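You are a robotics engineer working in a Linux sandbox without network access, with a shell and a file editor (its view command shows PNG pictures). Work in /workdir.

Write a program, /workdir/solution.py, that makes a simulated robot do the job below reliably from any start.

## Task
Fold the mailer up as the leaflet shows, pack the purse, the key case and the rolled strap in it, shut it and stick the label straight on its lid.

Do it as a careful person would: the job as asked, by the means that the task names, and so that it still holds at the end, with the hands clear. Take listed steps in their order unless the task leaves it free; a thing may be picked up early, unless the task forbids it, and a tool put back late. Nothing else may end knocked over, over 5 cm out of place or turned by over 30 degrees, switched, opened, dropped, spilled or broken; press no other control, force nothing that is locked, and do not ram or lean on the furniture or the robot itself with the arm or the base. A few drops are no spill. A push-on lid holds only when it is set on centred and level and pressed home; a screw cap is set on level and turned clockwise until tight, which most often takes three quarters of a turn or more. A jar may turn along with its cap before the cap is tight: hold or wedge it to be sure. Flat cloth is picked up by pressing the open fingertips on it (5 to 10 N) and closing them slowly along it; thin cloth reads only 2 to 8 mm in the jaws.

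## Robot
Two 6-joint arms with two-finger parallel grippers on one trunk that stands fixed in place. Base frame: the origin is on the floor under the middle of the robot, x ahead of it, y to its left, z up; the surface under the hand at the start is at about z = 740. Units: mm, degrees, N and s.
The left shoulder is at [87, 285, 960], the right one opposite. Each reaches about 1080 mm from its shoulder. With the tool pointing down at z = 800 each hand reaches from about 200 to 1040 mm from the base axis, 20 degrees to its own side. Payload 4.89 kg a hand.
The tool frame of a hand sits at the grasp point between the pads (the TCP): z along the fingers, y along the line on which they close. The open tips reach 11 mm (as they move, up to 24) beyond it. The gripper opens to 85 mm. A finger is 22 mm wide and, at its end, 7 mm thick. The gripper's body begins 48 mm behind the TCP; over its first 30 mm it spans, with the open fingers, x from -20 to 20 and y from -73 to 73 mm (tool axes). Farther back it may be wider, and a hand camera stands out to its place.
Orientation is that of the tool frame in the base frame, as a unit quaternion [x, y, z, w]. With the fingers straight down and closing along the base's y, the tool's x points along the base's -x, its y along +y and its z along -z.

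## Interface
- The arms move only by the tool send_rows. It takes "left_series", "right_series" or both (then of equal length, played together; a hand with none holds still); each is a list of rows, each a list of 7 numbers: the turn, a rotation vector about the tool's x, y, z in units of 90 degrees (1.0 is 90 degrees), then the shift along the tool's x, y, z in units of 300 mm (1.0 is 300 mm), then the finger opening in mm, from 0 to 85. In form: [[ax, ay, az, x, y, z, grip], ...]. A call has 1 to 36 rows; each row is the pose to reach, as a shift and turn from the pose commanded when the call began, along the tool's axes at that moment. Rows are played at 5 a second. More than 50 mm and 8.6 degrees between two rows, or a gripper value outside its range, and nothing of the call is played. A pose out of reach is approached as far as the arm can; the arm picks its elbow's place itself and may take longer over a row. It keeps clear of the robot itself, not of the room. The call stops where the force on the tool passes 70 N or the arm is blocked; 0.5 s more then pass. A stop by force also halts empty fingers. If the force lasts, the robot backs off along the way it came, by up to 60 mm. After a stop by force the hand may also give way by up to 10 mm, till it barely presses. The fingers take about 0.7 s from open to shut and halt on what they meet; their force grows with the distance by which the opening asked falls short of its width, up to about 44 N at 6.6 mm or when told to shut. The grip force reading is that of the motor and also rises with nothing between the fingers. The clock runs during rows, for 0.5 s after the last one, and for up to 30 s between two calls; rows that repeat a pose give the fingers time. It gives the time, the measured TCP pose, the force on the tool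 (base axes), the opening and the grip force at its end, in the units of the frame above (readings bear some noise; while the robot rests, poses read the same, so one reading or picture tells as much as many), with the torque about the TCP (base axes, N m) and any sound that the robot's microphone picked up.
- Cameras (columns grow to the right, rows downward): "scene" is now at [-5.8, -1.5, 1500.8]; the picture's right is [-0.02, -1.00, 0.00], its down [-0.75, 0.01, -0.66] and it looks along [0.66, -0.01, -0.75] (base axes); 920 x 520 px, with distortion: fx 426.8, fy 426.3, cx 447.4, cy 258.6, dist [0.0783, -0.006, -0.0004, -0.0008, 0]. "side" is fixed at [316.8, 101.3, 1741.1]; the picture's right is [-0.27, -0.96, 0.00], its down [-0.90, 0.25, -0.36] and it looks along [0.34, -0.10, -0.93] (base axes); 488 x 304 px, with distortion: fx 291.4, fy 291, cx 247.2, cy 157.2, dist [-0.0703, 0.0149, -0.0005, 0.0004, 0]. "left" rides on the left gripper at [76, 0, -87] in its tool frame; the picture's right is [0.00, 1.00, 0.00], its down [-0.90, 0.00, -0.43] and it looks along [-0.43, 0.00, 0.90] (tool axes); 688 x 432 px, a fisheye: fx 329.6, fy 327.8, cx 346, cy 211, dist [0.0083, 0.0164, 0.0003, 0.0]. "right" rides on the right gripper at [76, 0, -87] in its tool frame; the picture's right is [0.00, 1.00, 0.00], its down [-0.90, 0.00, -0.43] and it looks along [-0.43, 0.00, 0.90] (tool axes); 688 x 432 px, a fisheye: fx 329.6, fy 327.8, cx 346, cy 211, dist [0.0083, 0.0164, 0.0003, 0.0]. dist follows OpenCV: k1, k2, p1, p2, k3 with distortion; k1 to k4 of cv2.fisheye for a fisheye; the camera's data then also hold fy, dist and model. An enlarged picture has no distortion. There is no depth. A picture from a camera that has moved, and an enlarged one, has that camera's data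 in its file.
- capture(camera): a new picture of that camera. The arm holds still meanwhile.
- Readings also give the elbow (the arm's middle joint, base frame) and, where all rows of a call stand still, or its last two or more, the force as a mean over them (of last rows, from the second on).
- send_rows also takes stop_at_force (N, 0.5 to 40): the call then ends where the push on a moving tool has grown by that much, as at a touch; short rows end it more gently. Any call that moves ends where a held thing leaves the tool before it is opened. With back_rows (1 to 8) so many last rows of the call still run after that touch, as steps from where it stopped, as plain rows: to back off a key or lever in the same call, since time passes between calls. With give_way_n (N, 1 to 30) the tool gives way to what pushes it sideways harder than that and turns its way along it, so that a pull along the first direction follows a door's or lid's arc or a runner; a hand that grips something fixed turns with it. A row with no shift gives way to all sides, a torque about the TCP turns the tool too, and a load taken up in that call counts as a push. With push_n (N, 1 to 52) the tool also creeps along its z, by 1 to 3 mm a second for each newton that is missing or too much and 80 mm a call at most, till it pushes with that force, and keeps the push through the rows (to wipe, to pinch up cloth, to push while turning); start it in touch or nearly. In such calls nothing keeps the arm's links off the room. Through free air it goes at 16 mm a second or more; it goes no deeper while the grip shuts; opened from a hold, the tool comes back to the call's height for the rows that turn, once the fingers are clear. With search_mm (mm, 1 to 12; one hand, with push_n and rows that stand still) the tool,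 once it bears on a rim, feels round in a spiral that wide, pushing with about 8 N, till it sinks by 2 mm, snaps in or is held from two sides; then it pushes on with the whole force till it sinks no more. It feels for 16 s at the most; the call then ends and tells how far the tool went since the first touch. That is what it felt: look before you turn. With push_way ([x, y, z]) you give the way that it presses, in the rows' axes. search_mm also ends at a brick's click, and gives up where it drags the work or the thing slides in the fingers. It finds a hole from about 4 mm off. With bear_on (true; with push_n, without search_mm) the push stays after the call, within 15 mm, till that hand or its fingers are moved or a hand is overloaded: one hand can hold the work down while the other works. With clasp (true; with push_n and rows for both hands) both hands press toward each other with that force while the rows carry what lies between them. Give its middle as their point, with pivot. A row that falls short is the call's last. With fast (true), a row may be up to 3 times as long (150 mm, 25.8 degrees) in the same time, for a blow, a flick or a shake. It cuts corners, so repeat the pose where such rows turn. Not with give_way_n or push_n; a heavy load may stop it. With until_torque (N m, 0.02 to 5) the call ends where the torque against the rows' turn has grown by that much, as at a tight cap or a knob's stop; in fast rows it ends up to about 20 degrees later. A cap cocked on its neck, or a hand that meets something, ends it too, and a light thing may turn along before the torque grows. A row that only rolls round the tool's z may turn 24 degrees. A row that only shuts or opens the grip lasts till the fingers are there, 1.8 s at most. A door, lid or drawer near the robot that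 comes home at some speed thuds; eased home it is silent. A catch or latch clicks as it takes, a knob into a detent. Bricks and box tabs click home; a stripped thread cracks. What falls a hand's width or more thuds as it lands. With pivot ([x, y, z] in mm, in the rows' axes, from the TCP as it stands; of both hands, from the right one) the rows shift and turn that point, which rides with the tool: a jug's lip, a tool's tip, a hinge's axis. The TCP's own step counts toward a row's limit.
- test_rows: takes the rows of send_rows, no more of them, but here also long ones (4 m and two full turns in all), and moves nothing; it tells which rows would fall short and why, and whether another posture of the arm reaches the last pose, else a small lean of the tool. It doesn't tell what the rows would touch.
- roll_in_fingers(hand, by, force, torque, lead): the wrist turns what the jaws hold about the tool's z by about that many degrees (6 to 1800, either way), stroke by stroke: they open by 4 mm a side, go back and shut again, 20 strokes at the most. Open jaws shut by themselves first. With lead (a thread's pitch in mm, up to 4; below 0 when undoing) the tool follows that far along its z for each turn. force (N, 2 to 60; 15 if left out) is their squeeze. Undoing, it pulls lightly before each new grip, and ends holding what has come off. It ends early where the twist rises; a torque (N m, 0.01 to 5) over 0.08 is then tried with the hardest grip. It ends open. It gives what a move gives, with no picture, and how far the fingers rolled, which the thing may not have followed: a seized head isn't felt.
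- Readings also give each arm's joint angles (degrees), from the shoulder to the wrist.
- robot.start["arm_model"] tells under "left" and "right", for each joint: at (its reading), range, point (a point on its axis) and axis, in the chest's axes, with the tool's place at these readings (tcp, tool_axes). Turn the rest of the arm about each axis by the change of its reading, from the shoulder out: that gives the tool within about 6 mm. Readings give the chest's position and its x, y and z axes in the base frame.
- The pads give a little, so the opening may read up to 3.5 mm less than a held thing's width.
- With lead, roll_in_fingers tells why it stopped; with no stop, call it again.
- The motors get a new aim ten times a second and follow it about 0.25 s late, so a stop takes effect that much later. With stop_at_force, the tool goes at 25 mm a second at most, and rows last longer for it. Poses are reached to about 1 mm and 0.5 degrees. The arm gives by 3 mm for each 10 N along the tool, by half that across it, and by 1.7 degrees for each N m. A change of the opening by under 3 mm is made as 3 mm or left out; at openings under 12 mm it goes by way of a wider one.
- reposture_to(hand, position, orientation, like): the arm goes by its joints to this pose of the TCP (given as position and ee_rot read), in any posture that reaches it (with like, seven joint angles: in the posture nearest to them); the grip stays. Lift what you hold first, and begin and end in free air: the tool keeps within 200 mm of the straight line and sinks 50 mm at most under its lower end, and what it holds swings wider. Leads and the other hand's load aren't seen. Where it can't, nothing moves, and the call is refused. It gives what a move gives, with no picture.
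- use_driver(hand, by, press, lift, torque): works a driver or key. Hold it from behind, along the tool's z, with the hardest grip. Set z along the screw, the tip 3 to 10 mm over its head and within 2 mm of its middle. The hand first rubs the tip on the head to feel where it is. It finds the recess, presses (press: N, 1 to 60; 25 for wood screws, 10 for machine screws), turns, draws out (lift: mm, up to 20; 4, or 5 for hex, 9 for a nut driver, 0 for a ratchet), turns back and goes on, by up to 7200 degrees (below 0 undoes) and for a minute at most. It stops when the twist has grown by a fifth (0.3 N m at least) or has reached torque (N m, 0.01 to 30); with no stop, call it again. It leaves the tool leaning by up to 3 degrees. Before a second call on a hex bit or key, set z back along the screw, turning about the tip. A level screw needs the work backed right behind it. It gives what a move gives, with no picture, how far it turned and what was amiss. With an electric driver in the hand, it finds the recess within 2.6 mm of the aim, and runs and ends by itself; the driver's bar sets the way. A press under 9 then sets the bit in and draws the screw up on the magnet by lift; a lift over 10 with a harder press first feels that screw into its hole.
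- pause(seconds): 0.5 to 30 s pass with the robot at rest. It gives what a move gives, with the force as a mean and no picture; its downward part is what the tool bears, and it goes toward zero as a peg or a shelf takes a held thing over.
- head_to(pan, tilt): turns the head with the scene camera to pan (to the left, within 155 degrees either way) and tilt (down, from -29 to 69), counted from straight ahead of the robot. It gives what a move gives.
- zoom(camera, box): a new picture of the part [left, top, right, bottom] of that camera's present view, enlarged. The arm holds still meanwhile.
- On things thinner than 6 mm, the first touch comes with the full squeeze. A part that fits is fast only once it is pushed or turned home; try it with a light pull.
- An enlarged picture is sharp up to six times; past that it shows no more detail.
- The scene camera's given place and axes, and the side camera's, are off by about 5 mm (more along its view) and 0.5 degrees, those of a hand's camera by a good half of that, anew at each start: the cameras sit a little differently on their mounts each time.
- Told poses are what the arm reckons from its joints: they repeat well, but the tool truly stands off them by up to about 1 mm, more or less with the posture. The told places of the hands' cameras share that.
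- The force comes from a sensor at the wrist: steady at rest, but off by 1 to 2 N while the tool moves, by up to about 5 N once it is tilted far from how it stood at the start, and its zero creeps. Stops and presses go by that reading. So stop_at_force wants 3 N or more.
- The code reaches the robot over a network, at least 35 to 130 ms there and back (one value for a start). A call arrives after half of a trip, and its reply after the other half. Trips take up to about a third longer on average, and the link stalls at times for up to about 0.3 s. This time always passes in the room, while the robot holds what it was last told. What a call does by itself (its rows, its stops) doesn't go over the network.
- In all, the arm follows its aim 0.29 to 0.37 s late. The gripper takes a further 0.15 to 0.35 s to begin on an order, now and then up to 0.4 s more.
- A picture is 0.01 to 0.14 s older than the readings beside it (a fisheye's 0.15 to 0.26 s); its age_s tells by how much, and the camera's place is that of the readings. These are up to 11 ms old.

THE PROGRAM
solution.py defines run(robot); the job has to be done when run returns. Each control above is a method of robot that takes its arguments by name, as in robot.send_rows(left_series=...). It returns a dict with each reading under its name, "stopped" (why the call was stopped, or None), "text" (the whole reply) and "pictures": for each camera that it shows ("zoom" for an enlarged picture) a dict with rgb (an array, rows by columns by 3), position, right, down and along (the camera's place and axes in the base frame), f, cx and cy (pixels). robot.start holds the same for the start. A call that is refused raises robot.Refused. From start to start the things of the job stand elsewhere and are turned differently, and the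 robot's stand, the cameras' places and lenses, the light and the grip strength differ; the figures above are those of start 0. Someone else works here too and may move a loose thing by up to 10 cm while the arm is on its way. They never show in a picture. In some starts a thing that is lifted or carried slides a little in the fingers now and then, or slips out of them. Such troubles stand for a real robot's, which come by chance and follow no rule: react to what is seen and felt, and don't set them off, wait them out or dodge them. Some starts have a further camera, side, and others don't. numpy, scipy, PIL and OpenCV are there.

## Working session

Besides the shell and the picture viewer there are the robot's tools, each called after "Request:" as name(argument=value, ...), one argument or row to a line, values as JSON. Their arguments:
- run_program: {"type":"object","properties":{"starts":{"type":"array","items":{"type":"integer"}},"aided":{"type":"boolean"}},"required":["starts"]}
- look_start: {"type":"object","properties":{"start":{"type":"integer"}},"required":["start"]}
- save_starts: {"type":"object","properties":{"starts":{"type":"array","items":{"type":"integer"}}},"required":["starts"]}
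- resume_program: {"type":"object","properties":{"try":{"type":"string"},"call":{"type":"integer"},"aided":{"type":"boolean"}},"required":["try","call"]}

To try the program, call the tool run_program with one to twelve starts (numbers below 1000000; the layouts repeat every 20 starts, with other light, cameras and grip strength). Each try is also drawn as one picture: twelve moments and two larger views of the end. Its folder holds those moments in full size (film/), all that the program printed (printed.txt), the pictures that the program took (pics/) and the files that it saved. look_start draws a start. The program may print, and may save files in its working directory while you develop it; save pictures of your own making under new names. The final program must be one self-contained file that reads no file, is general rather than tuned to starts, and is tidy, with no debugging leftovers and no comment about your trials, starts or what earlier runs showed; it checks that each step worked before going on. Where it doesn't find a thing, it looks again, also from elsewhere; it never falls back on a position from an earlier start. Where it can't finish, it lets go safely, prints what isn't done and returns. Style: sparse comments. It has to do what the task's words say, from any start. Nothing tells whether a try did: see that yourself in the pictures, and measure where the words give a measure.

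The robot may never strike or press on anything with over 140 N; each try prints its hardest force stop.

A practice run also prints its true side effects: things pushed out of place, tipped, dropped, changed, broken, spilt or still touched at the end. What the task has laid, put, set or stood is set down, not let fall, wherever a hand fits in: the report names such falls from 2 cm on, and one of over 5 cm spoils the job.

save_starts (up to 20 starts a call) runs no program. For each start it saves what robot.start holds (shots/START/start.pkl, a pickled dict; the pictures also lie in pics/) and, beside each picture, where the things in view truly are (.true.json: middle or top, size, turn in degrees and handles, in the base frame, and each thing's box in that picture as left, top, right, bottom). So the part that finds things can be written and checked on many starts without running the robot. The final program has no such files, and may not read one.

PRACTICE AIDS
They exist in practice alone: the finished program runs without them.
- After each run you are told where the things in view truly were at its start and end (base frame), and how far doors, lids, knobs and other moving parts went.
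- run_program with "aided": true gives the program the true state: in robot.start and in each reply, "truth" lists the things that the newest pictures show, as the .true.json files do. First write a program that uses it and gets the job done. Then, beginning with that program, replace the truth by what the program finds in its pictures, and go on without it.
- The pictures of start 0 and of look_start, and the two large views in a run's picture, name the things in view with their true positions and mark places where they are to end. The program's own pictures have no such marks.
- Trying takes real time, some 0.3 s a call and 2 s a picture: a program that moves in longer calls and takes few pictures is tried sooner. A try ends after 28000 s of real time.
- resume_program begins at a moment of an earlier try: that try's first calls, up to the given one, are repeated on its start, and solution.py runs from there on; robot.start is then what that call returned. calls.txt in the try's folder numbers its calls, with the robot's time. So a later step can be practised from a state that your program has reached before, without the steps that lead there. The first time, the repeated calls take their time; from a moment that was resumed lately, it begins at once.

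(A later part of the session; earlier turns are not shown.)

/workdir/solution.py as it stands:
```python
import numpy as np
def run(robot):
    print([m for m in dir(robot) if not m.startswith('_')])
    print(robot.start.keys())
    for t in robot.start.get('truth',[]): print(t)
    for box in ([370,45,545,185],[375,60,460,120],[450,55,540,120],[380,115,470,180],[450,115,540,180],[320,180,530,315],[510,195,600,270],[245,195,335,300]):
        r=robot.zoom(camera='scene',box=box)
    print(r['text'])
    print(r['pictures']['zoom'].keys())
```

Request:
run_program(
  starts=[0],
  aided=true,
)

```text
start 0: the program ran to its end; ended at 1 s after 8 calls; force stops 0; side effects: none; picture: runs/002_start0/film.png
truly, at the start (base frame, mm): mailer middle [637.0, 42.0, 741.0], turned -81.0 degrees; purse middle [617.0, 347.0, 758.0], turned -77.0 degrees; mailer inside top [641.0, 43.0, 743.0], turned -81.0 degrees; key case middle [702.0, 357.0, 758.0], turned -88.0 degrees; rolled strap middle [786.0, 366.0, 759.0], turned 97.0 degrees; label middle [633.0, -272.0, 815.0], turned -82.0 degrees; label feeder middle [692.0, -263.0, 777.0], turned -82.0 degrees; mailer right inner wall middle [665.0, -138.0, 741.0], turned to 0.0 degrees (shut 90.0, open 0.0); mailer right wall top middle [660.0, -108.0, 741.0], turned to 0.0 degrees (shut 90.0, open 0.0); mailer right front ear middle [575.0, -82.0, 741.0], turned to -0.0 degrees (shut 90.0, open 0.0); mailer right outer wall middle [655.0, -77.0, 741.0], turned to -0.0 degrees (shut 90.0, open 0.0); mailer right back ear middle [734.0, -58.0, 741.0], turned to 0.0 degrees (shut 90.0, open 0.0); mailer front wall middle [557.0, 30.0, 741.0], turned to -0.0 degrees (shut 90.0, open 0.0); mailer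 left inner wall middle [610.0, 222.0, 741.0], turned to 0.0 degrees (shut 90.0, open 0.0); order board middle [702.0, 357.0, 744.0], turned -83.0 degrees; mailer right lid wing middle [813.0, -34.0, 741.0], turned to 0.0 degrees (shut 90.0, open 0.0)
truly, at the end (base frame, mm): mailer middle [637.0, 42.0, 741.0], turned -81.0 degrees; purse middle [617.0, 347.0, 758.0], turned -77.0 degrees; mailer inside top [641.0, 43.0, 743.0], turned -81.0 degrees; key case middle [702.0, 357.0, 758.0], turned -88.0 degrees; rolled strap middle [786.0, 366.0, 759.0], turned 97.0 degrees; label middle [633.0, -272.0, 815.0], turned -82.0 degrees; label feeder middle [692.0, -263.0, 777.0], turned -82.0 degrees; mailer right inner wall middle [665.0, -138.0, 741.0], turned to 0.0 degrees (shut 90.0, open 0.0); mailer right wall top middle [660.0, -108.0, 741.0], turned to 0.0 degrees (shut 90.0, open 0.0); mailer right front ear middle [575.0, -82.0, 741.0], turned to -0.0 degrees (shut 90.0, open 0.0); mailer right outer wall middle [655.0, -77.0, 741.0], turned to -0.0 degrees (shut 90.0, open 0.0); mailer right back ear middle [734.0, -58.0, 741.0], turned to 0.0 degrees (shut 90.0, open 0.0); mailer front wall middle [557.0, 30.0, 741.0], turned to -0.0 degrees (shut 90.0, open 0.0); mailer left inner wall middle [610.0, 222.0, 741.0], turned to 0.0 degrees (shut 90.0, open 0.0); order board middle [702.0, 357.0, 744.0], turned -83.0 degrees; mailer right lid wing middle [813.0, -34.0, 741.0], turned to 0.0 degrees (shut 90.0, open 0.0)
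truly, parts that move: mailer right inner wall turns from 90 (shut) to 0 (open) degrees: 0 at the start, 0 to 0 on the way, 0 at the end; mailer right wall top turns from 90 (shut) to 0 (open) degrees: 0 at the start, 0 to 0 on the way, 0 at the end; mailer right front ear turns from 90 (shut) to 0 (open) degrees: -0 at the start, -0 to -0 on the way, -0 at the end; mailer right outer wall turns from 90 (shut) to 0 (open) degrees: -0 at the start, -0 to -0 on the way, -0 at the end; mailer right back ear turns from 90 (shut) to 0 (open) degrees: 0 at the start, 0 to 0 on the way, 0 at the end; mailer front wall turns from 90 (shut) to 0 (open) degrees: -0 at the start, -0 to -0 on the way, -0 at the end; mailer left inner wall turns from 90 (shut) to 0 (open) degrees: 0 at the start, 0 to 0 on the way, 0 at the end; mailer right lid wing turns from 90 (shut) to 0 (open) degrees: 0 at the start, 0 to 0 on the way, 0 at the end
], 'yaw': -81.0}
{'name': 'key case', 'centre': [702.0, 357.0, 758.0], 'size': [72.0, 34.0, 18.0], 'yaw': -88.0, 'tilt': 0, 'foot_top_z': [749.0, 767.0]}
{'name': 'rolled strap', 'centre': [786.0, 366.0, 759.0], 'size': [52.0, 52.0, 20.0], 'yaw': 97.0, 'tilt': 0, 'foot_top_z': [749.0, 769.0]}
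{'name': 'label', 'centre': [633.0, -272.0, 815.0], 'size': [80.0, 46.0, 0.0], 'yaw': -82.0, 'tilt': 0, 'foot_top_z': [815.0, 816.0]}
{'name': 'label feeder', 'centre': [692.0, -263.0, 777.0], 'size': [120.0, 118.0, 75.0], 'yaw': -82.0, 'tilt': 0, 'foot_top_z': [740.0, 815.0]}
{'name': 'mailer right inner wall', 'centre': [665.0, -138.0, 741.0], 'handles': [[668.0, -157.0, 741.0]], 'moves': 'turns', 'axis': [-0.99, -0.15, 0.0], 'pivot': [661.0, -111.0, 741.0], 'now': 0.0, 'shut_open': [90.0, 0.0]}
{'name': 'mailer right wall top', 'centre': [660.0, -108.0, 741.0], 'moves': 'turns', 'axis': [-0.99, -0.15, 0.0], 'pivot': [660.0, -104.0, 741.0], 'now': 0.0, 'shut_open': [90.0, 0.0]}
{'name': 'mailer right front ear', 'centre': [575.0, -82.0, 741.0], 'handles': [[582.0, -100.0, 741.0]], 'moves': 'turns', 'axis': [-0.99, -0.15, 0.0], 'pivot': [570.0, -59.0, 741.0], 'now': -0.0, 'shut_open': [90.0, 0.0]}
{'name': 'mailer right outer wall', 'centre': [655.0, -77.0, 741.0], 'moves': 'turns', 'axis': [-0.99, -0.15, 0.0], 'pivot': [651.0, -50.0, 741.0], 'now': -0.0, 'shut_open': [90.0, 0.0]}
{'name': 'mailer right back ear', 'centre': [734.0, -58.0, 741.0], 'handles': [[733.0, -77.0, 741.0]], 'moves': 'turns', 'axis': [-0.99, -0.15, 0.0], 'pivot': [732.0, -34.0, 741.0], 'now': 0.0, 'shut_open': [90.0, 0.0]}
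{'name': 'mailer front wall', 'centre': [557.0, 30.0, 741.0], 'moves': 'turns', 'axis': [-0.15, 0.99, 0.0], 'pivot': [584.0, 34.0, 741.0], 'now': -0.0, 'shut_open': [90.0, 0.0]}
{'name': 'mailer left inner wall', 'centre': [610.0, 222.0, 741.0], 'handles': [[607.0, 241.0, 741.0]], 'moves': 'turns', 'axis': [0.99, 0.15, 0.0], 'pivot': [614.0, 196.0, 741.0], 'now': 0.0, 'shut_open': [90.0, 0.0]}
{'name': 'order board', 'centre': [702.0, 357.0, 744.0], 'size': [130.0, 260.0, 9.0], 'yaw': -83.0, 'tilt': 0, 'foot_top_z': [740.0, 749.0]}
{'name': 'mailer right lid wing', 'centre': [813.0, -34.0, 741.0], 'handles': [[827.0, -50.0, 741.0]], 'moves': 'turns', 'axis': [-0.99, -0.15, 0.0], 'pivot': [808.0, -15.0, 741.0], 'now': 0.0, 'shut_open': [90.0, 0.0]}
4.96 times; it has an f, cx and cy of its own
dict_keys(['position', 'right', 'down', 'along', 'f', 'cx', 'cy', 'age_s', 'rgb'])
```

View /workdir/pics/ov1.png

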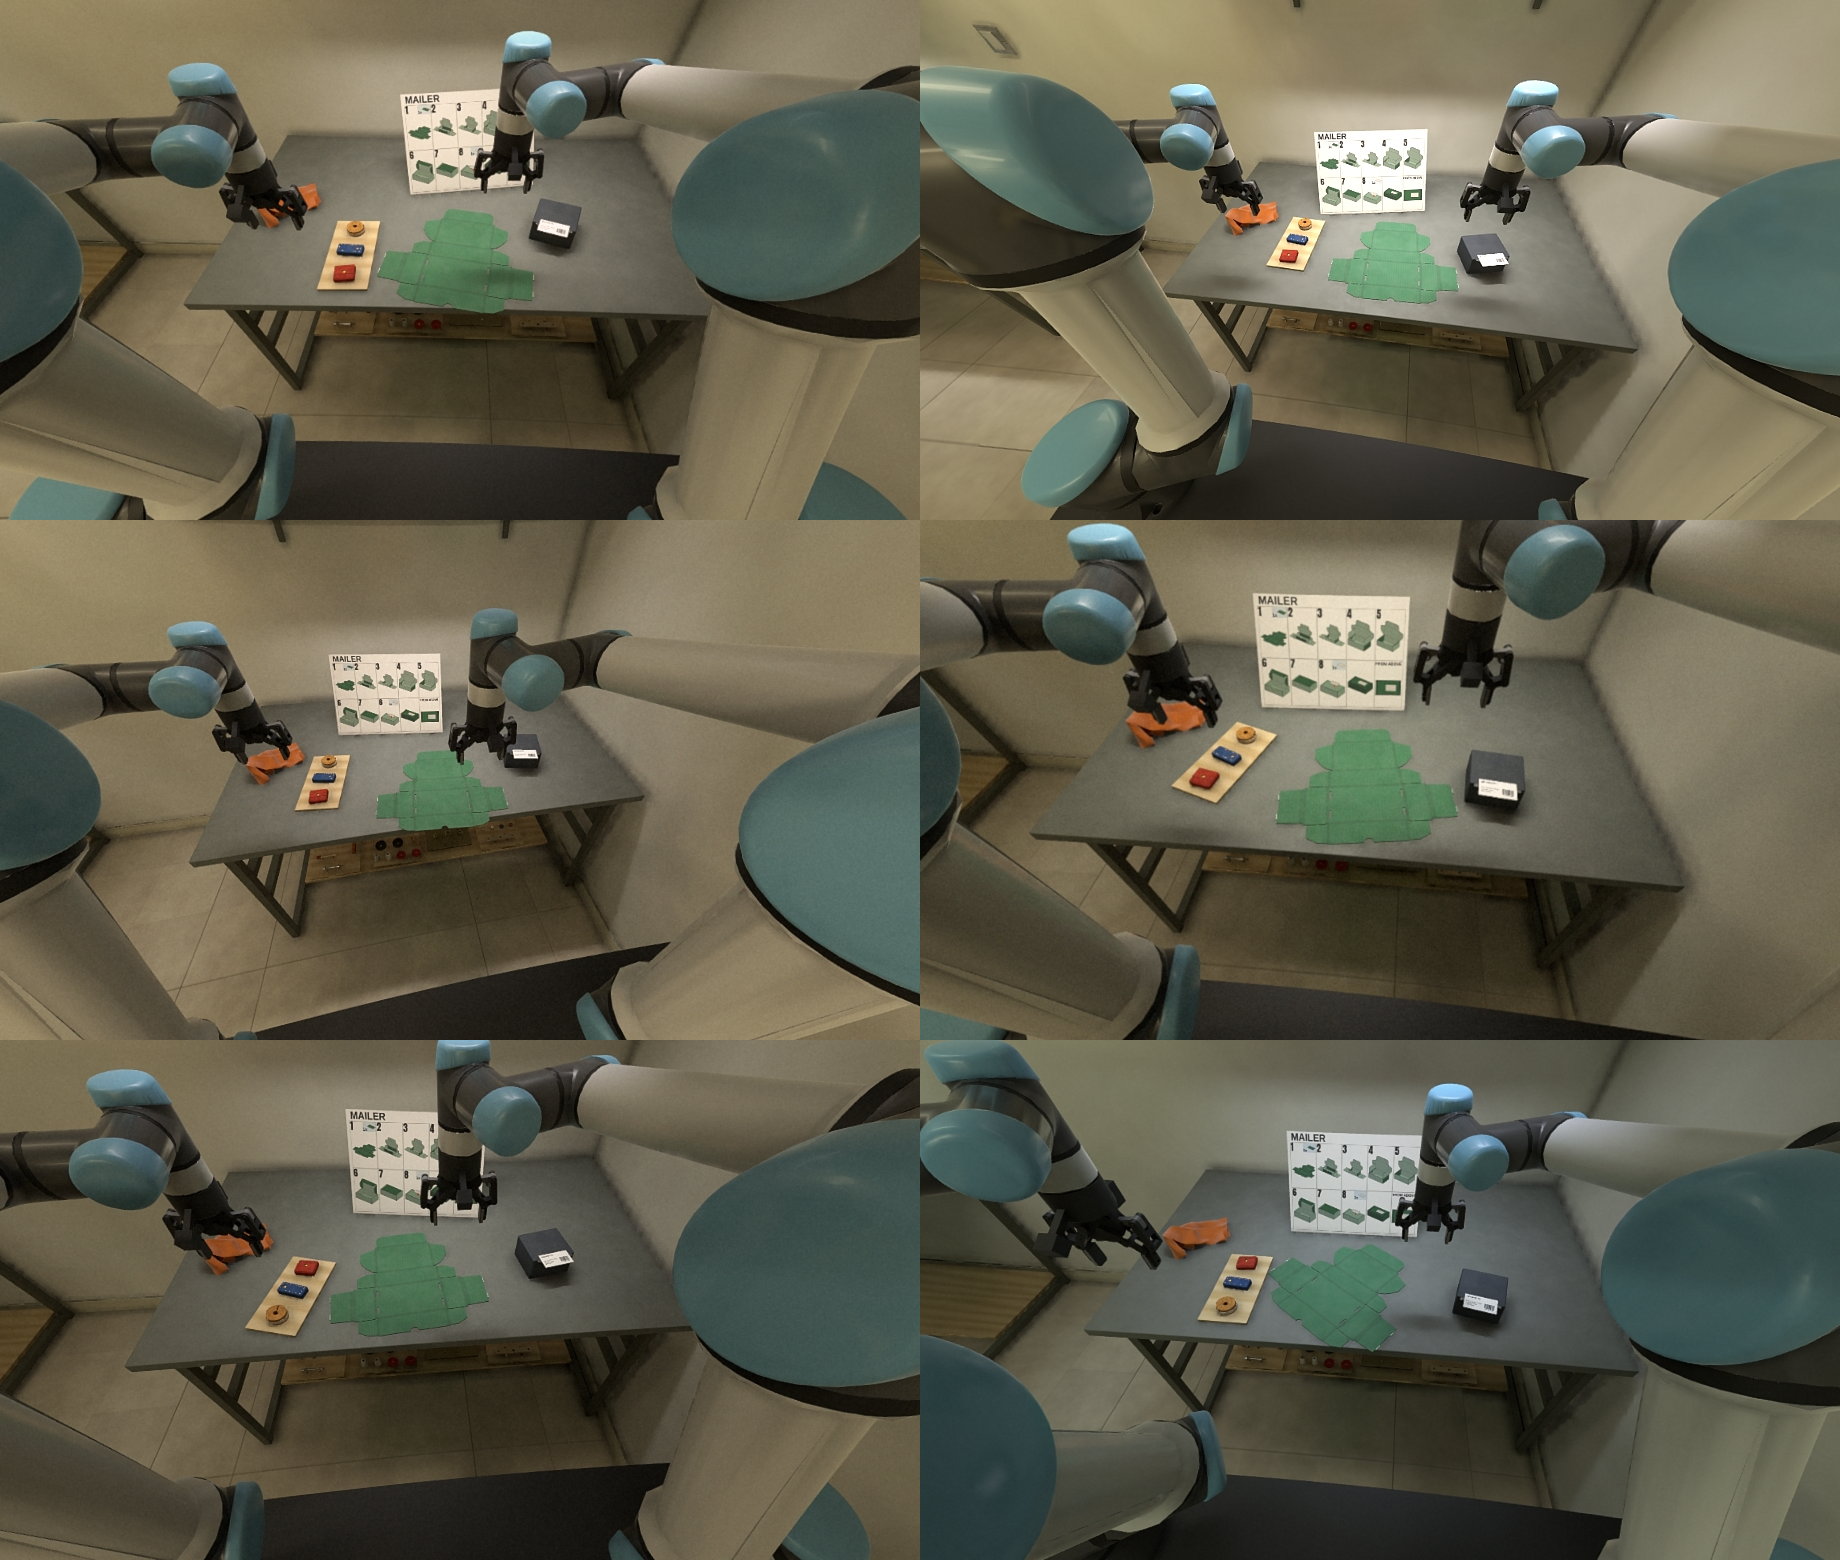

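```bash
cd /workdir; ls -R runs/002_start0; cat runs/002_start0/calls.txt; head -c 1500 runs/002_start0/printed.txt
```

```text
runs/002_start0:
calls.txt
film
film.png
pics
printed.txt
solution.py

runs/002_start0/film:
00_0s.png
01_0s.png
02_0s.png
03_0s.png
04_0s.png
05_0s.png
06_1s.png
07_1s.png
08_1s.png
09_1s.png
10_1s.png
11_1s.png

runs/002_start0/pics:
000_left.json
000_left.png
000_right.json
000_right.png
000_scene.json
000_scene.png
000_side.json
000_side.png
001_zoom.json
001_zoom.png
002_zoom.json
002_zoom.png
003_zoom.json
003_zoom.png
004_zoom.json
004_zoom.png
005_zoom.json
005_zoom.png
006_zoom.json
006_zoom.png
007_zoom.json
007_zoom.png
008_zoom.json
008_zoom.png
1 0.1 s zoom
2 0.4 s zoom
3 0.5 s zoom
4 0.7 s zoom
5 0.8 s zoom
6 1.0 s zoom
7 1.2 s zoom
8 1.3 s zoom
['Refused', 'start']
dict_keys(['stopped', 'text', 'clock', 'left_position', 'left_ee_rot', 'left_force', 'left_wrist_torque', 'left_grip_width', 'left_gripper_force', 'left_joint angles', 'left_elbow', 'right_position', 'right_ee_rot', 'right_force', 'right_wrist_torque', 'right_grip_width', 'right_gripper_force', 'right_joint angles', 'right_elbow', 'chest position', 'chest axes', 'head pan, tilt', 'truth', 'pictures', 'arm_model'])
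{'name': 'mailer', 'centre': [637.0, 42.0, 741.0], 'size': [186.0, 108.0, 3.0], 'yaw': -81.0, 'tilt': 0, 'foot_top_z': [740.0, 743.0]}
{'name': 'purse', 'centre': [617.0, 347.0, 758.0], 'size': [56.0, 50.0, 19.0], 'yaw': -77.0, 'tilt': 0, 'foot_top_z': [749.0, 767.0]}
{'name': 'mailer inside', 'top': [641.0, 43.0, 743.0], 'size': [142.0, 81.0], 'yaw': -81.0}
{'name': 'key case', 'centre': [702.0, 357.0, 758.0], 'size': [72.0, 34.0, 18.0], 'yaw': -88.0, 'tilt': 0, 'foot_top_z': [749.0, 767.0]}
{'name': 'rolled strap', 'centre': [786.0, 366.0, 759.0], 'size': [52.0, 52.0, 20.0], 'yaw': 97.0, 'tilt': 0, 'foot_top_z': [749.0, 769.0]}
{'name': 'label', 'centre': [633.0, -272.0, 815.0], 'size': [80.0, 46.0, 0.0], 'yaw': -82.0, 'tilt': 0, 'foot_top_z': [815.0, 816.0]}
{'name': 'label feeder', 'centre': [692.0, -263.0, 777.0], 'size': [120.0, 118.0, 75.0], 'yaw': -82.0, 'tilt': 0, 'foot_top_z': [740.0, 815.0]}
{'name': 'mailer right inner wall', 'centre': [665.0, -138.0, 741.0], 'handles': [[668.0, -157.0, 741.0]], 'moves': 'turns', 'axis': [-0.99, -0.1
```

View /workdir/runs/002_start0/pics/001_zoom.png

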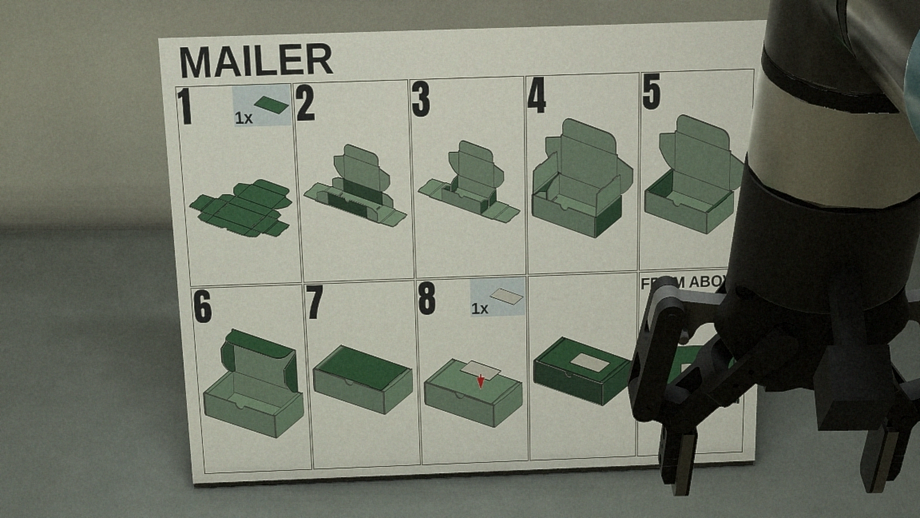

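View /workdir/runs/002_start0/pics/006_zoom.png

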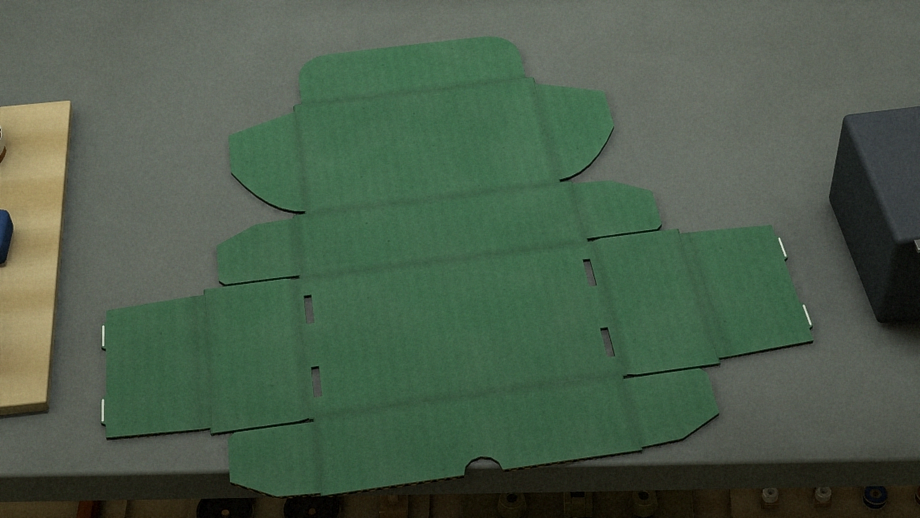

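View /workdir/runs/002_start0/pics/007_zoom.png

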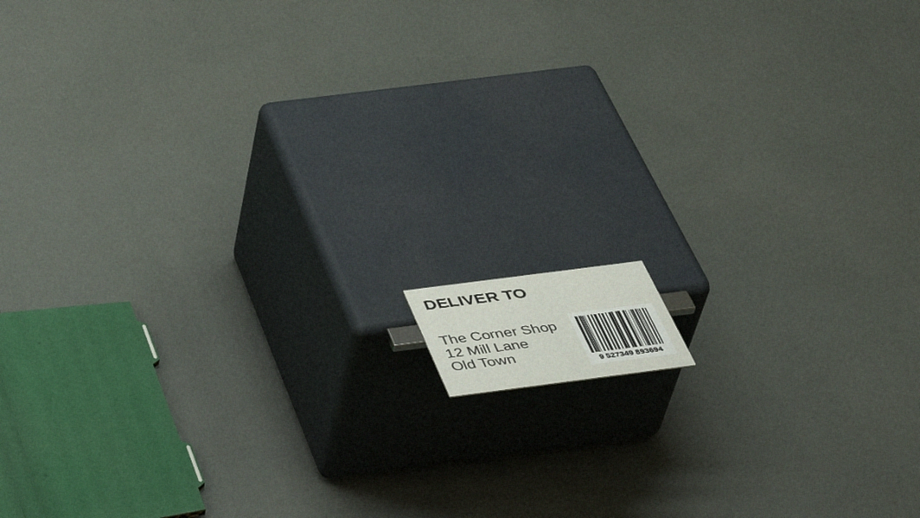

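View /workdir/runs/002_start0/film.png

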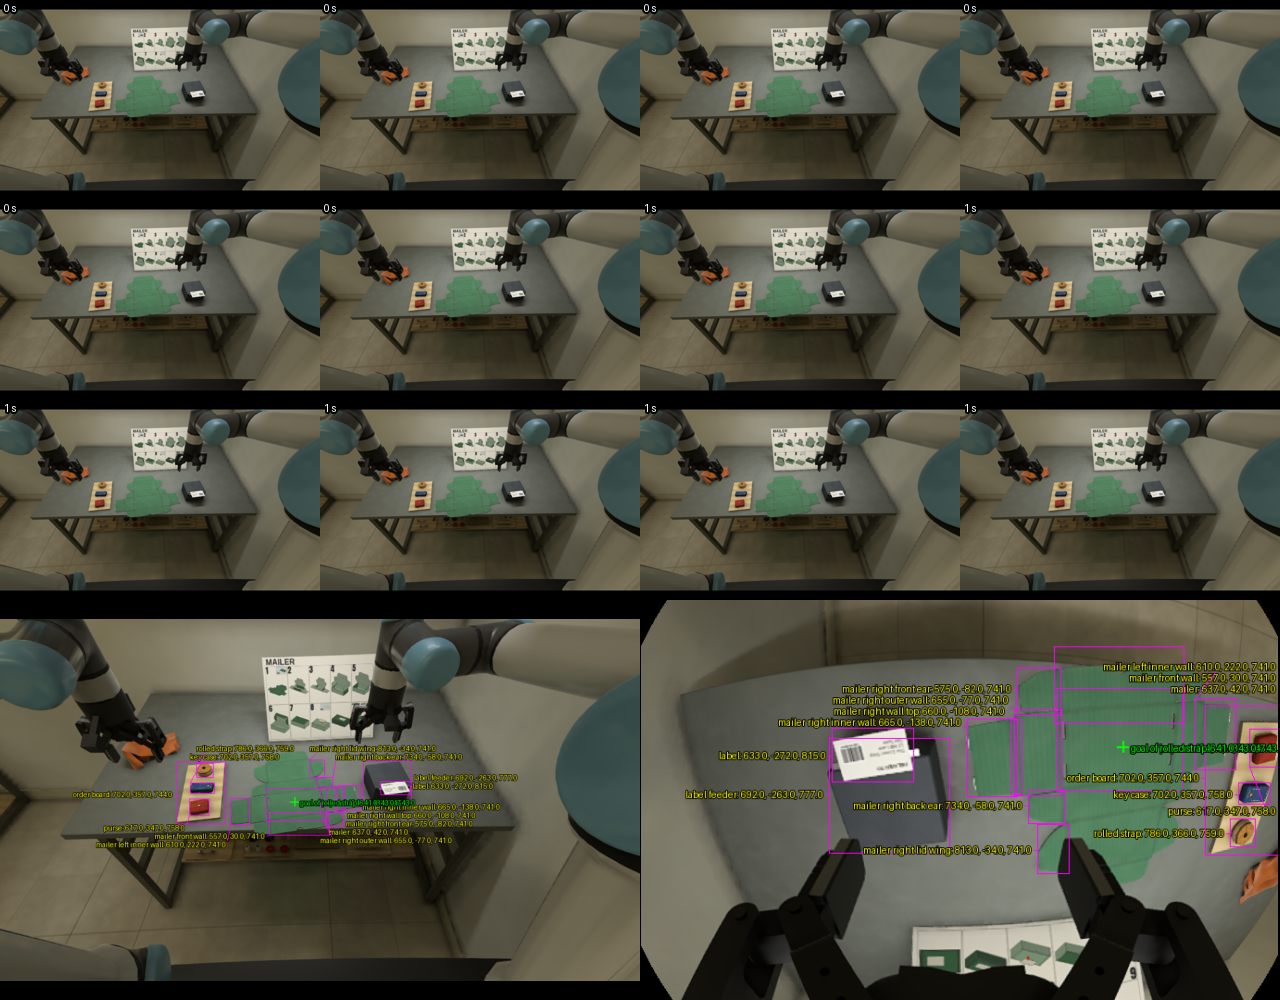

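```bash
mkdir -p /workdir/dev; cd /workdir; cat > dev/lib0.py <<'E'
import numpy as np, time, json
from scipy.spatial.transform import Rotation as Rot, Slerp
np.set_printoptions(precision=1, suppress=True, linewidth=200)
def unit(v):
    v=np.asarray(v,float); return v/np.linalg.norm(v)
def frame(z,y):
    z=unit(z); y=np.asarray(y,float); y=unit(y-z*(y@z)); return np.column_stack([np.cross(y,z),y,z])
class Bot:
    def __init__(s,robot):
        s.r=robot; s.last=robot.start
        s.cmd={h:s.meas(h) for h in('left','right')}
        s.grip={h:min(85,max(0,robot.start[h+'_grip_width'])) for h in('left','right')}
    def meas(s,h):
        return np.array(s.last[h+'_position'],float),Rot.from_quat(s.last[h+'_ee_rot']).as_matrix()
    def path(s,h,wps,step=40,ang=8):
        p,R=s.cmd[h]; g=s.grip[h]; out=[]
        for w in wps:
            p1=p if w[0] is None else np.asarray(w[0],float); R1=R if w[1] is None else w[1]; g=g if len(w)<3 or w[2] is None else w[2]
            rv=Rot.from_matrix(R.T@R1).as_rotvec()
            n=max(1,int(np.ceil(max(np.linalg.norm(p1-p)/step,np.degrees(np.linalg.norm(rv))/ang))))
            for i in range(1,n+1): out.append((p+(p1-p)*i/n,R@Rot.from_rotvec(rv*i/n).as_matrix(),g))
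            p,R=p1,R1
        return out
    def go(s,left=None,right=None,step=40,ang=8,**kw):
        P={h:s.path(h,w,step,ang) for h,w in(('left',left),('right',right)) if w}
        n=max(len(v) for v in P.values())
        for v in P.values(): v+= [v[-1]]*(n-len(v))
        for i in range(0,n,36):
            a={}
            for h,v in P.items():
                p0,R0=s.cmd[h]
                a[h+'_series']=[[*map(float,Rot.from_matrix(R0.T@R).as_rotvec()/(np.pi/2)),*map(float,R0.T@(p-p0)/300),float(g)] for p,R,g in v[i:i+36]]
            s.last=s.r.send_rows(**a,**kw)
            for h,v in P.items():
                p,R,g=v[i:i+36][-1]; s.cmd[h]=(p,R); s.grip[h]=g
            if s.last['stopped']:
                print('STOP',s.last['stopped'])
                for h in P: s.cmd[h]=s.meas(h)
                break
        return s.last
E
cat dev/lib0.py > solution.py; cat >> solution.py <<'E'
def run(robot):
    b=Bot(robot)
    D=frame([0,0,-1],[0,1,0])
    r=b.go(right=[([600,-420,1050],D)],left=[([520,420,1050],D)])
    print(r['text']); print(r.keys()); print(r.get('pictures',{}).keys())
    for box in ([380,62,450,120],[425,62,495,120],[475,58,545,116],[382,118,452,176],[430,115,500,173],[478,113,548,171]):
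        robot.zoom(camera='scene',box=box)
    r=b.go(right=[([660,0,1000],D)])
    print(r['text'])
    robot.capture(camera='right')
    robot.zoom(camera='right',box=[150,20,550,280])
    r=b.go(right=[([660,-130,860],D)])
    robot.capture(camera='right')
    robot.zoom(camera='right',box=[230,110,460,260])
    # gripper views
    r=b.go(right=[([660,-130,1000],D)])
    r=b.go(right=[([600,-150,1050],frame([0,1,0],[1,0,0]) if 0 else frame([0,0.7,-0.7],[0,1,0]))])
    print(r['text'])
    robot.capture(camera='scene')
E
```

```text
(no output)
```

Request:
run_program(
  starts=[0],
  aided=true,
)

```text
start 0: the program ran to its end; ended at 12 s after 16 calls; force stops 0; side effects: none; picture: runs/003_start0/film.png
truly, at the start (base frame, mm): mailer middle [637.0, 42.0, 741.0], turned -81.0 degrees; purse middle [617.0, 347.0, 758.0], turned -77.0 degrees; mailer inside top [641.0, 43.0, 743.0], turned -81.0 degrees; key case middle [702.0, 357.0, 758.0], turned -88.0 degrees; rolled strap middle [786.0, 366.0, 759.0], turned 97.0 degrees; label middle [633.0, -272.0, 815.0], turned -82.0 degrees; label feeder middle [692.0, -263.0, 777.0], turned -82.0 degrees; mailer right inner wall middle [665.0, -138.0, 741.0], turned to 0.0 degrees (shut 90.0, open 0.0); mailer right wall top middle [660.0, -108.0, 741.0], turned to 0.0 degrees (shut 90.0, open 0.0); mailer right front ear middle [575.0, -82.0, 741.0], turned to -0.0 degrees (shut 90.0, open 0.0); mailer right outer wall middle [655.0, -77.0, 741.0], turned to -0.0 degrees (shut 90.0, open 0.0); mailer right back ear middle [734.0, -58.0, 741.0], turned to 0.0 degrees (shut 90.0, open 0.0); mailer front wall middle [557.0, 30.0, 741.0], turned to -0.0 degrees (shut 90.0, open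 0.0); mailer left inner wall middle [610.0, 222.0, 741.0], turned to 0.0 degrees (shut 90.0, open 0.0); order board middle [702.0, 357.0, 744.0], turned -83.0 degrees; mailer right lid wing middle [813.0, -34.0, 741.0], turned to 0.0 degrees (shut 90.0, open 0.0)
truly, at the end (base frame, mm): mailer middle [637.0, 42.0, 741.0], turned -81.0 degrees; purse middle [617.0, 347.0, 758.0], turned -77.0 degrees; mailer inside top [641.0, 43.0, 743.0], turned -81.0 degrees; key case middle [702.0, 357.0, 758.0], turned -88.0 degrees; rolled strap middle [786.0, 366.0, 759.0], turned 97.0 degrees; label middle [633.0, -272.0, 815.0], turned -82.0 degrees; label feeder middle [692.0, -263.0, 777.0], turned -82.0 degrees; mailer right inner wall middle [665.0, -138.0, 741.0], turned to 0.0 degrees (shut 90.0, open 0.0); mailer right front ear middle [575.0, -82.0, 741.0], turned to -0.0 degrees (shut 90.0, open 0.0); mailer right wall top middle [660.0, -108.0, 741.0], turned to 0.0 degrees (shut 90.0, open 0.0); mailer right outer wall middle [655.0, -77.0, 741.0], turned to -0.0 degrees (shut 90.0, open 0.0); mailer right back ear middle [734.0, -58.0, 741.0], turned to 0.0 degrees (shut 90.0, open 0.0); mailer front wall middle [557.0, 30.0, 741.0], turned to -0.0 degrees (shut 90.0, open 0.0); order board middle [702.0, 357.0, 744.0], turned -83.0 degrees; mailer left inner wall middle [610.0, 222.0, 741.0], turned to 0.0 degrees (shut 90.0, open 0.0); mailer back wall middle [718.0, 54.0, 741.0], turned to -0.0 degrees (shut 90.0, open 0.0)
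truly, parts that move: mailer right inner wall turns from 90 (shut) to 0 (open) degrees: 0 at the start, 0 to 0 on the way, 0 at the end; mailer right wall top turns from 90 (shut) to 0 (open) degrees: 0 at the start, 0 to 0 on the way, 0 at the end; mailer right front ear turns from 90 (shut) to 0 (open) degrees: -0 at the start, -0 to -0 on the way, -0 at the end; mailer right outer wall turns from 90 (shut) to 0 (open) degrees: -0 at the start, -0 to -0 on the way, -0 at the end; mailer right back ear turns from 90 (shut) to 0 (open) degrees: 0 at the start, 0 to 0 on the way, 0 at the end; mailer front wall turns from 90 (shut) to 0 (open) degrees: -0 at the start, -0 to -0 on the way, -0 at the end; mailer left inner wall turns from 90 (shut) to 0 (open) degrees: 0 at the start, 0 to 0 on the way, 0 at the end; mailer right lid wing turns from 90 (shut) to 0 (open) degrees: 0 at the start, 0 to 0 on the way, 0 at the end
: 0.1
right_joint angles: [-14.6, 5.5, 0.0, 97.9, 103.5, 89.7, -14.7]
right_elbow: [101.0, -423.9, 1382.8]
left joints allow a turn about the tool's z of: [150.0, -190.0]
right joints allow a turn about the tool's z of: [190.0, -160.0]
chest position: [0.0, 0.2, 960.0]
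chest axes: [[1.0, -0.0001, -0.0001], [0.0001, 1.0, 0.0], [0.0001, 0.0, 1.0]]
head pan, tilt: [-1.0, 49.0]
dict_keys(['stopped', 'text', 'clock', 'left_position', 'left_ee_rot', 'left_force', 'left_wrist_torque', 'left_grip_width', 'left_gripper_force', 'left_joint angles', 'left_elbow', 'right_position', 'right_ee_rot', 'right_force', 'right_wrist_torque', 'right_grip_width', 'right_gripper_force', 'right_joint angles', 'right_elbow', "left joints allow a turn about the tool's z of", "right joints allow a turn about the tool's z of", 'chest position', 'chest axes', 'head pan, tilt', 'truth', 'pictures'])
dict_keys([])
clock: 6.2
left_position: [519.5, 420.0, 1050.1]
left_ee_rot: [0.0, 1.0, 0.0, 0.0]
left_force: [-0.4, -0.1, -0.1]
left_wrist_torque: [0.03, -0.04, 0.04]
left_grip_width: 85.3
left_gripper_force: 0.1
left_joint angles: [-16.9, -5.6, 0.0, 109.1, 103.4, 90.0, -16.9]
left_elbow: [22.1, 400.9, 1383.0]
right_position: [659.7, 0.2, 999.9]
right_ee_rot: [-0.001, 1.0, 0.0, -0.001]
right_force: [-0.5, -0.2, -0.3]
right_wrist_torque: [0.05, -0.05, 0.0]
right_grip_width: 85.3
right_gripper_force: 0.1
right_joint angles: [24.5, 33.5, 0.0, 67.1, 100.6, 90.0, 24.4]
right_elbow: [271.1, -316.0, 1314.0]
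right joints allow a turn about the tool's z of: [150.0, -200.0]
chest position: [0.0, 0.2, 960.0]
chest axes: [[1.0, 0.0001, 0.0], [-0.0001, 1.0, 0.0], [0.0, 0.0, 1.0]]
head pan, tilt: [-1.0, 49.0]
clock: 12.2
left_position: [519.9, 419.7, 1049.9]
left_ee_rot: [0.0, 1.0, 0.0, 0.0]
left_force: [0.0, -0.4, -0.1]
left_wrist_torque: [0.06, -0.02, 0.02]
left_grip_width: 85.3
left_gripper_force: 0.1
left_joint angles: [-16.9, -5.6, 0.0, 109.0, 103.4, 90.0, -16.9]
left_elbow: [22.1, 400.9, 1383.0]
right_position: [599.8, -150.5, 1050.0]
right_ee_rot: [0.001, 0.925, 0.381, 0.003]
right_force: [1.1, 0.0, -0.8]
right_wrist_torque: [0.09, 0.11, 0.1]
right_grip_width: 85.3
right_gripper_force: 0.0
right_joint angles: [-3.7, 9.4, 0.0, 103.4, 109.5, 45.3, -5.0]
right_elbow: [130.0, -418.0, 1379.0]
right joints allow a turn about the tool's z of: [180.0, -170.0]
chest position: [0.1, 0.1, 960.0]
chest axes: [[1.0, -0.0001, -0.0001], [0.0001, 1.0, 0.0001], [0.0001, -0.0001, 1.0]]
head pan, tilt: [-1.0, 49.0]
```

```bash
cd /workdir; ls runs/003_start0/pics/*.png; cat > dev/mont.py <<'E'
import sys
from PIL import Image, ImageDraw
out=sys.argv[1]; cols=int(sys.argv[2]); w=int(sys.argv[3]); fs=sys.argv[4:]
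ims=[Image.open(f).convert('RGB') for f in fs]
ims=[i.resize((w,int(i.height*w/i.width)),Image.LANCZOS) for i in ims]
h=max(i.height for i in ims)
W=Image.new('RGB',(cols*w,h*((len(ims)+cols-1)//cols)))
for k,i in enumerate(ims):
    ImageDraw.Draw(i).text((3,3),fs[k].split('/')[-1],fill=(255,255,0))
    W.paste(i,((k%cols)*w,(k//cols)*h))
W.save(out)
E
python3 - <<'E'
from PIL import Image
import glob
fs=sorted(glob.glob('runs/003_start0/pics/*zoom.png'))[:6]
W=Image.new('RGB',(3*640,2*520))
for k,f in enumerate(fs):
    W.paste(Image.open(f).crop((140,0,780,520)),((k%3)*640,(k//3)*520))
W.save('pics/m.png')
E
```

```text
runs/003_start0/pics/000_left.png
runs/003_start0/pics/000_right.png
runs/003_start0/pics/000_scene.png
runs/003_start0/pics/000_side.png
runs/003_start0/pics/002_zoom.png
runs/003_start0/pics/003_zoom.png
runs/003_start0/pics/004_zoom.png
runs/003_start0/pics/005_zoom.png
runs/003_start0/pics/006_zoom.png
runs/003_start0/pics/007_zoom.png
runs/003_start0/pics/010_right.png
runs/003_start0/pics/011_zoom.png
runs/003_start0/pics/013_right.png
runs/003_start0/pics/014_zoom.png
runs/003_start0/pics/018_scene.png
```

View /workdir/pics/m.png

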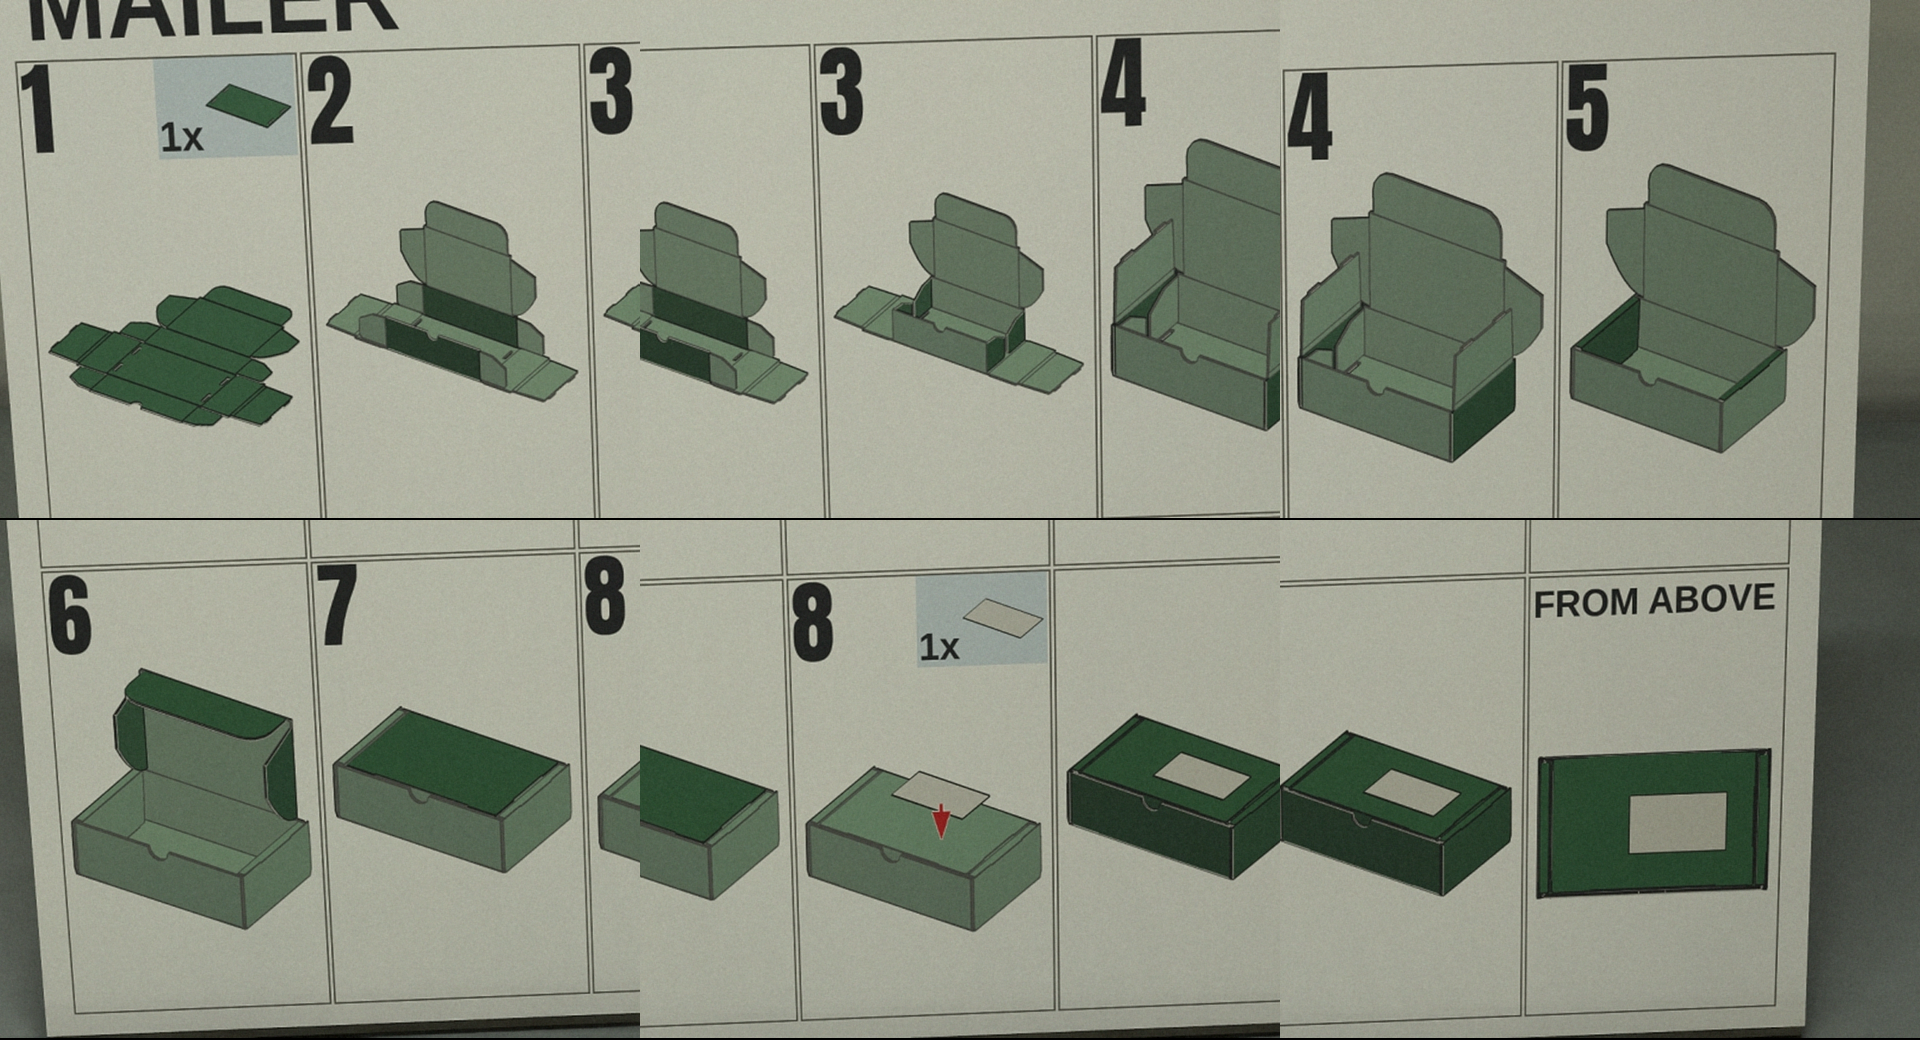

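```bash
cd /workdir; python3 dev/mont.py pics/m.png 2 800 runs/003_start0/pics/{010_right,011_zoom,013_right,014_zoom,018_scene}.png
```

```text
(no output)
```

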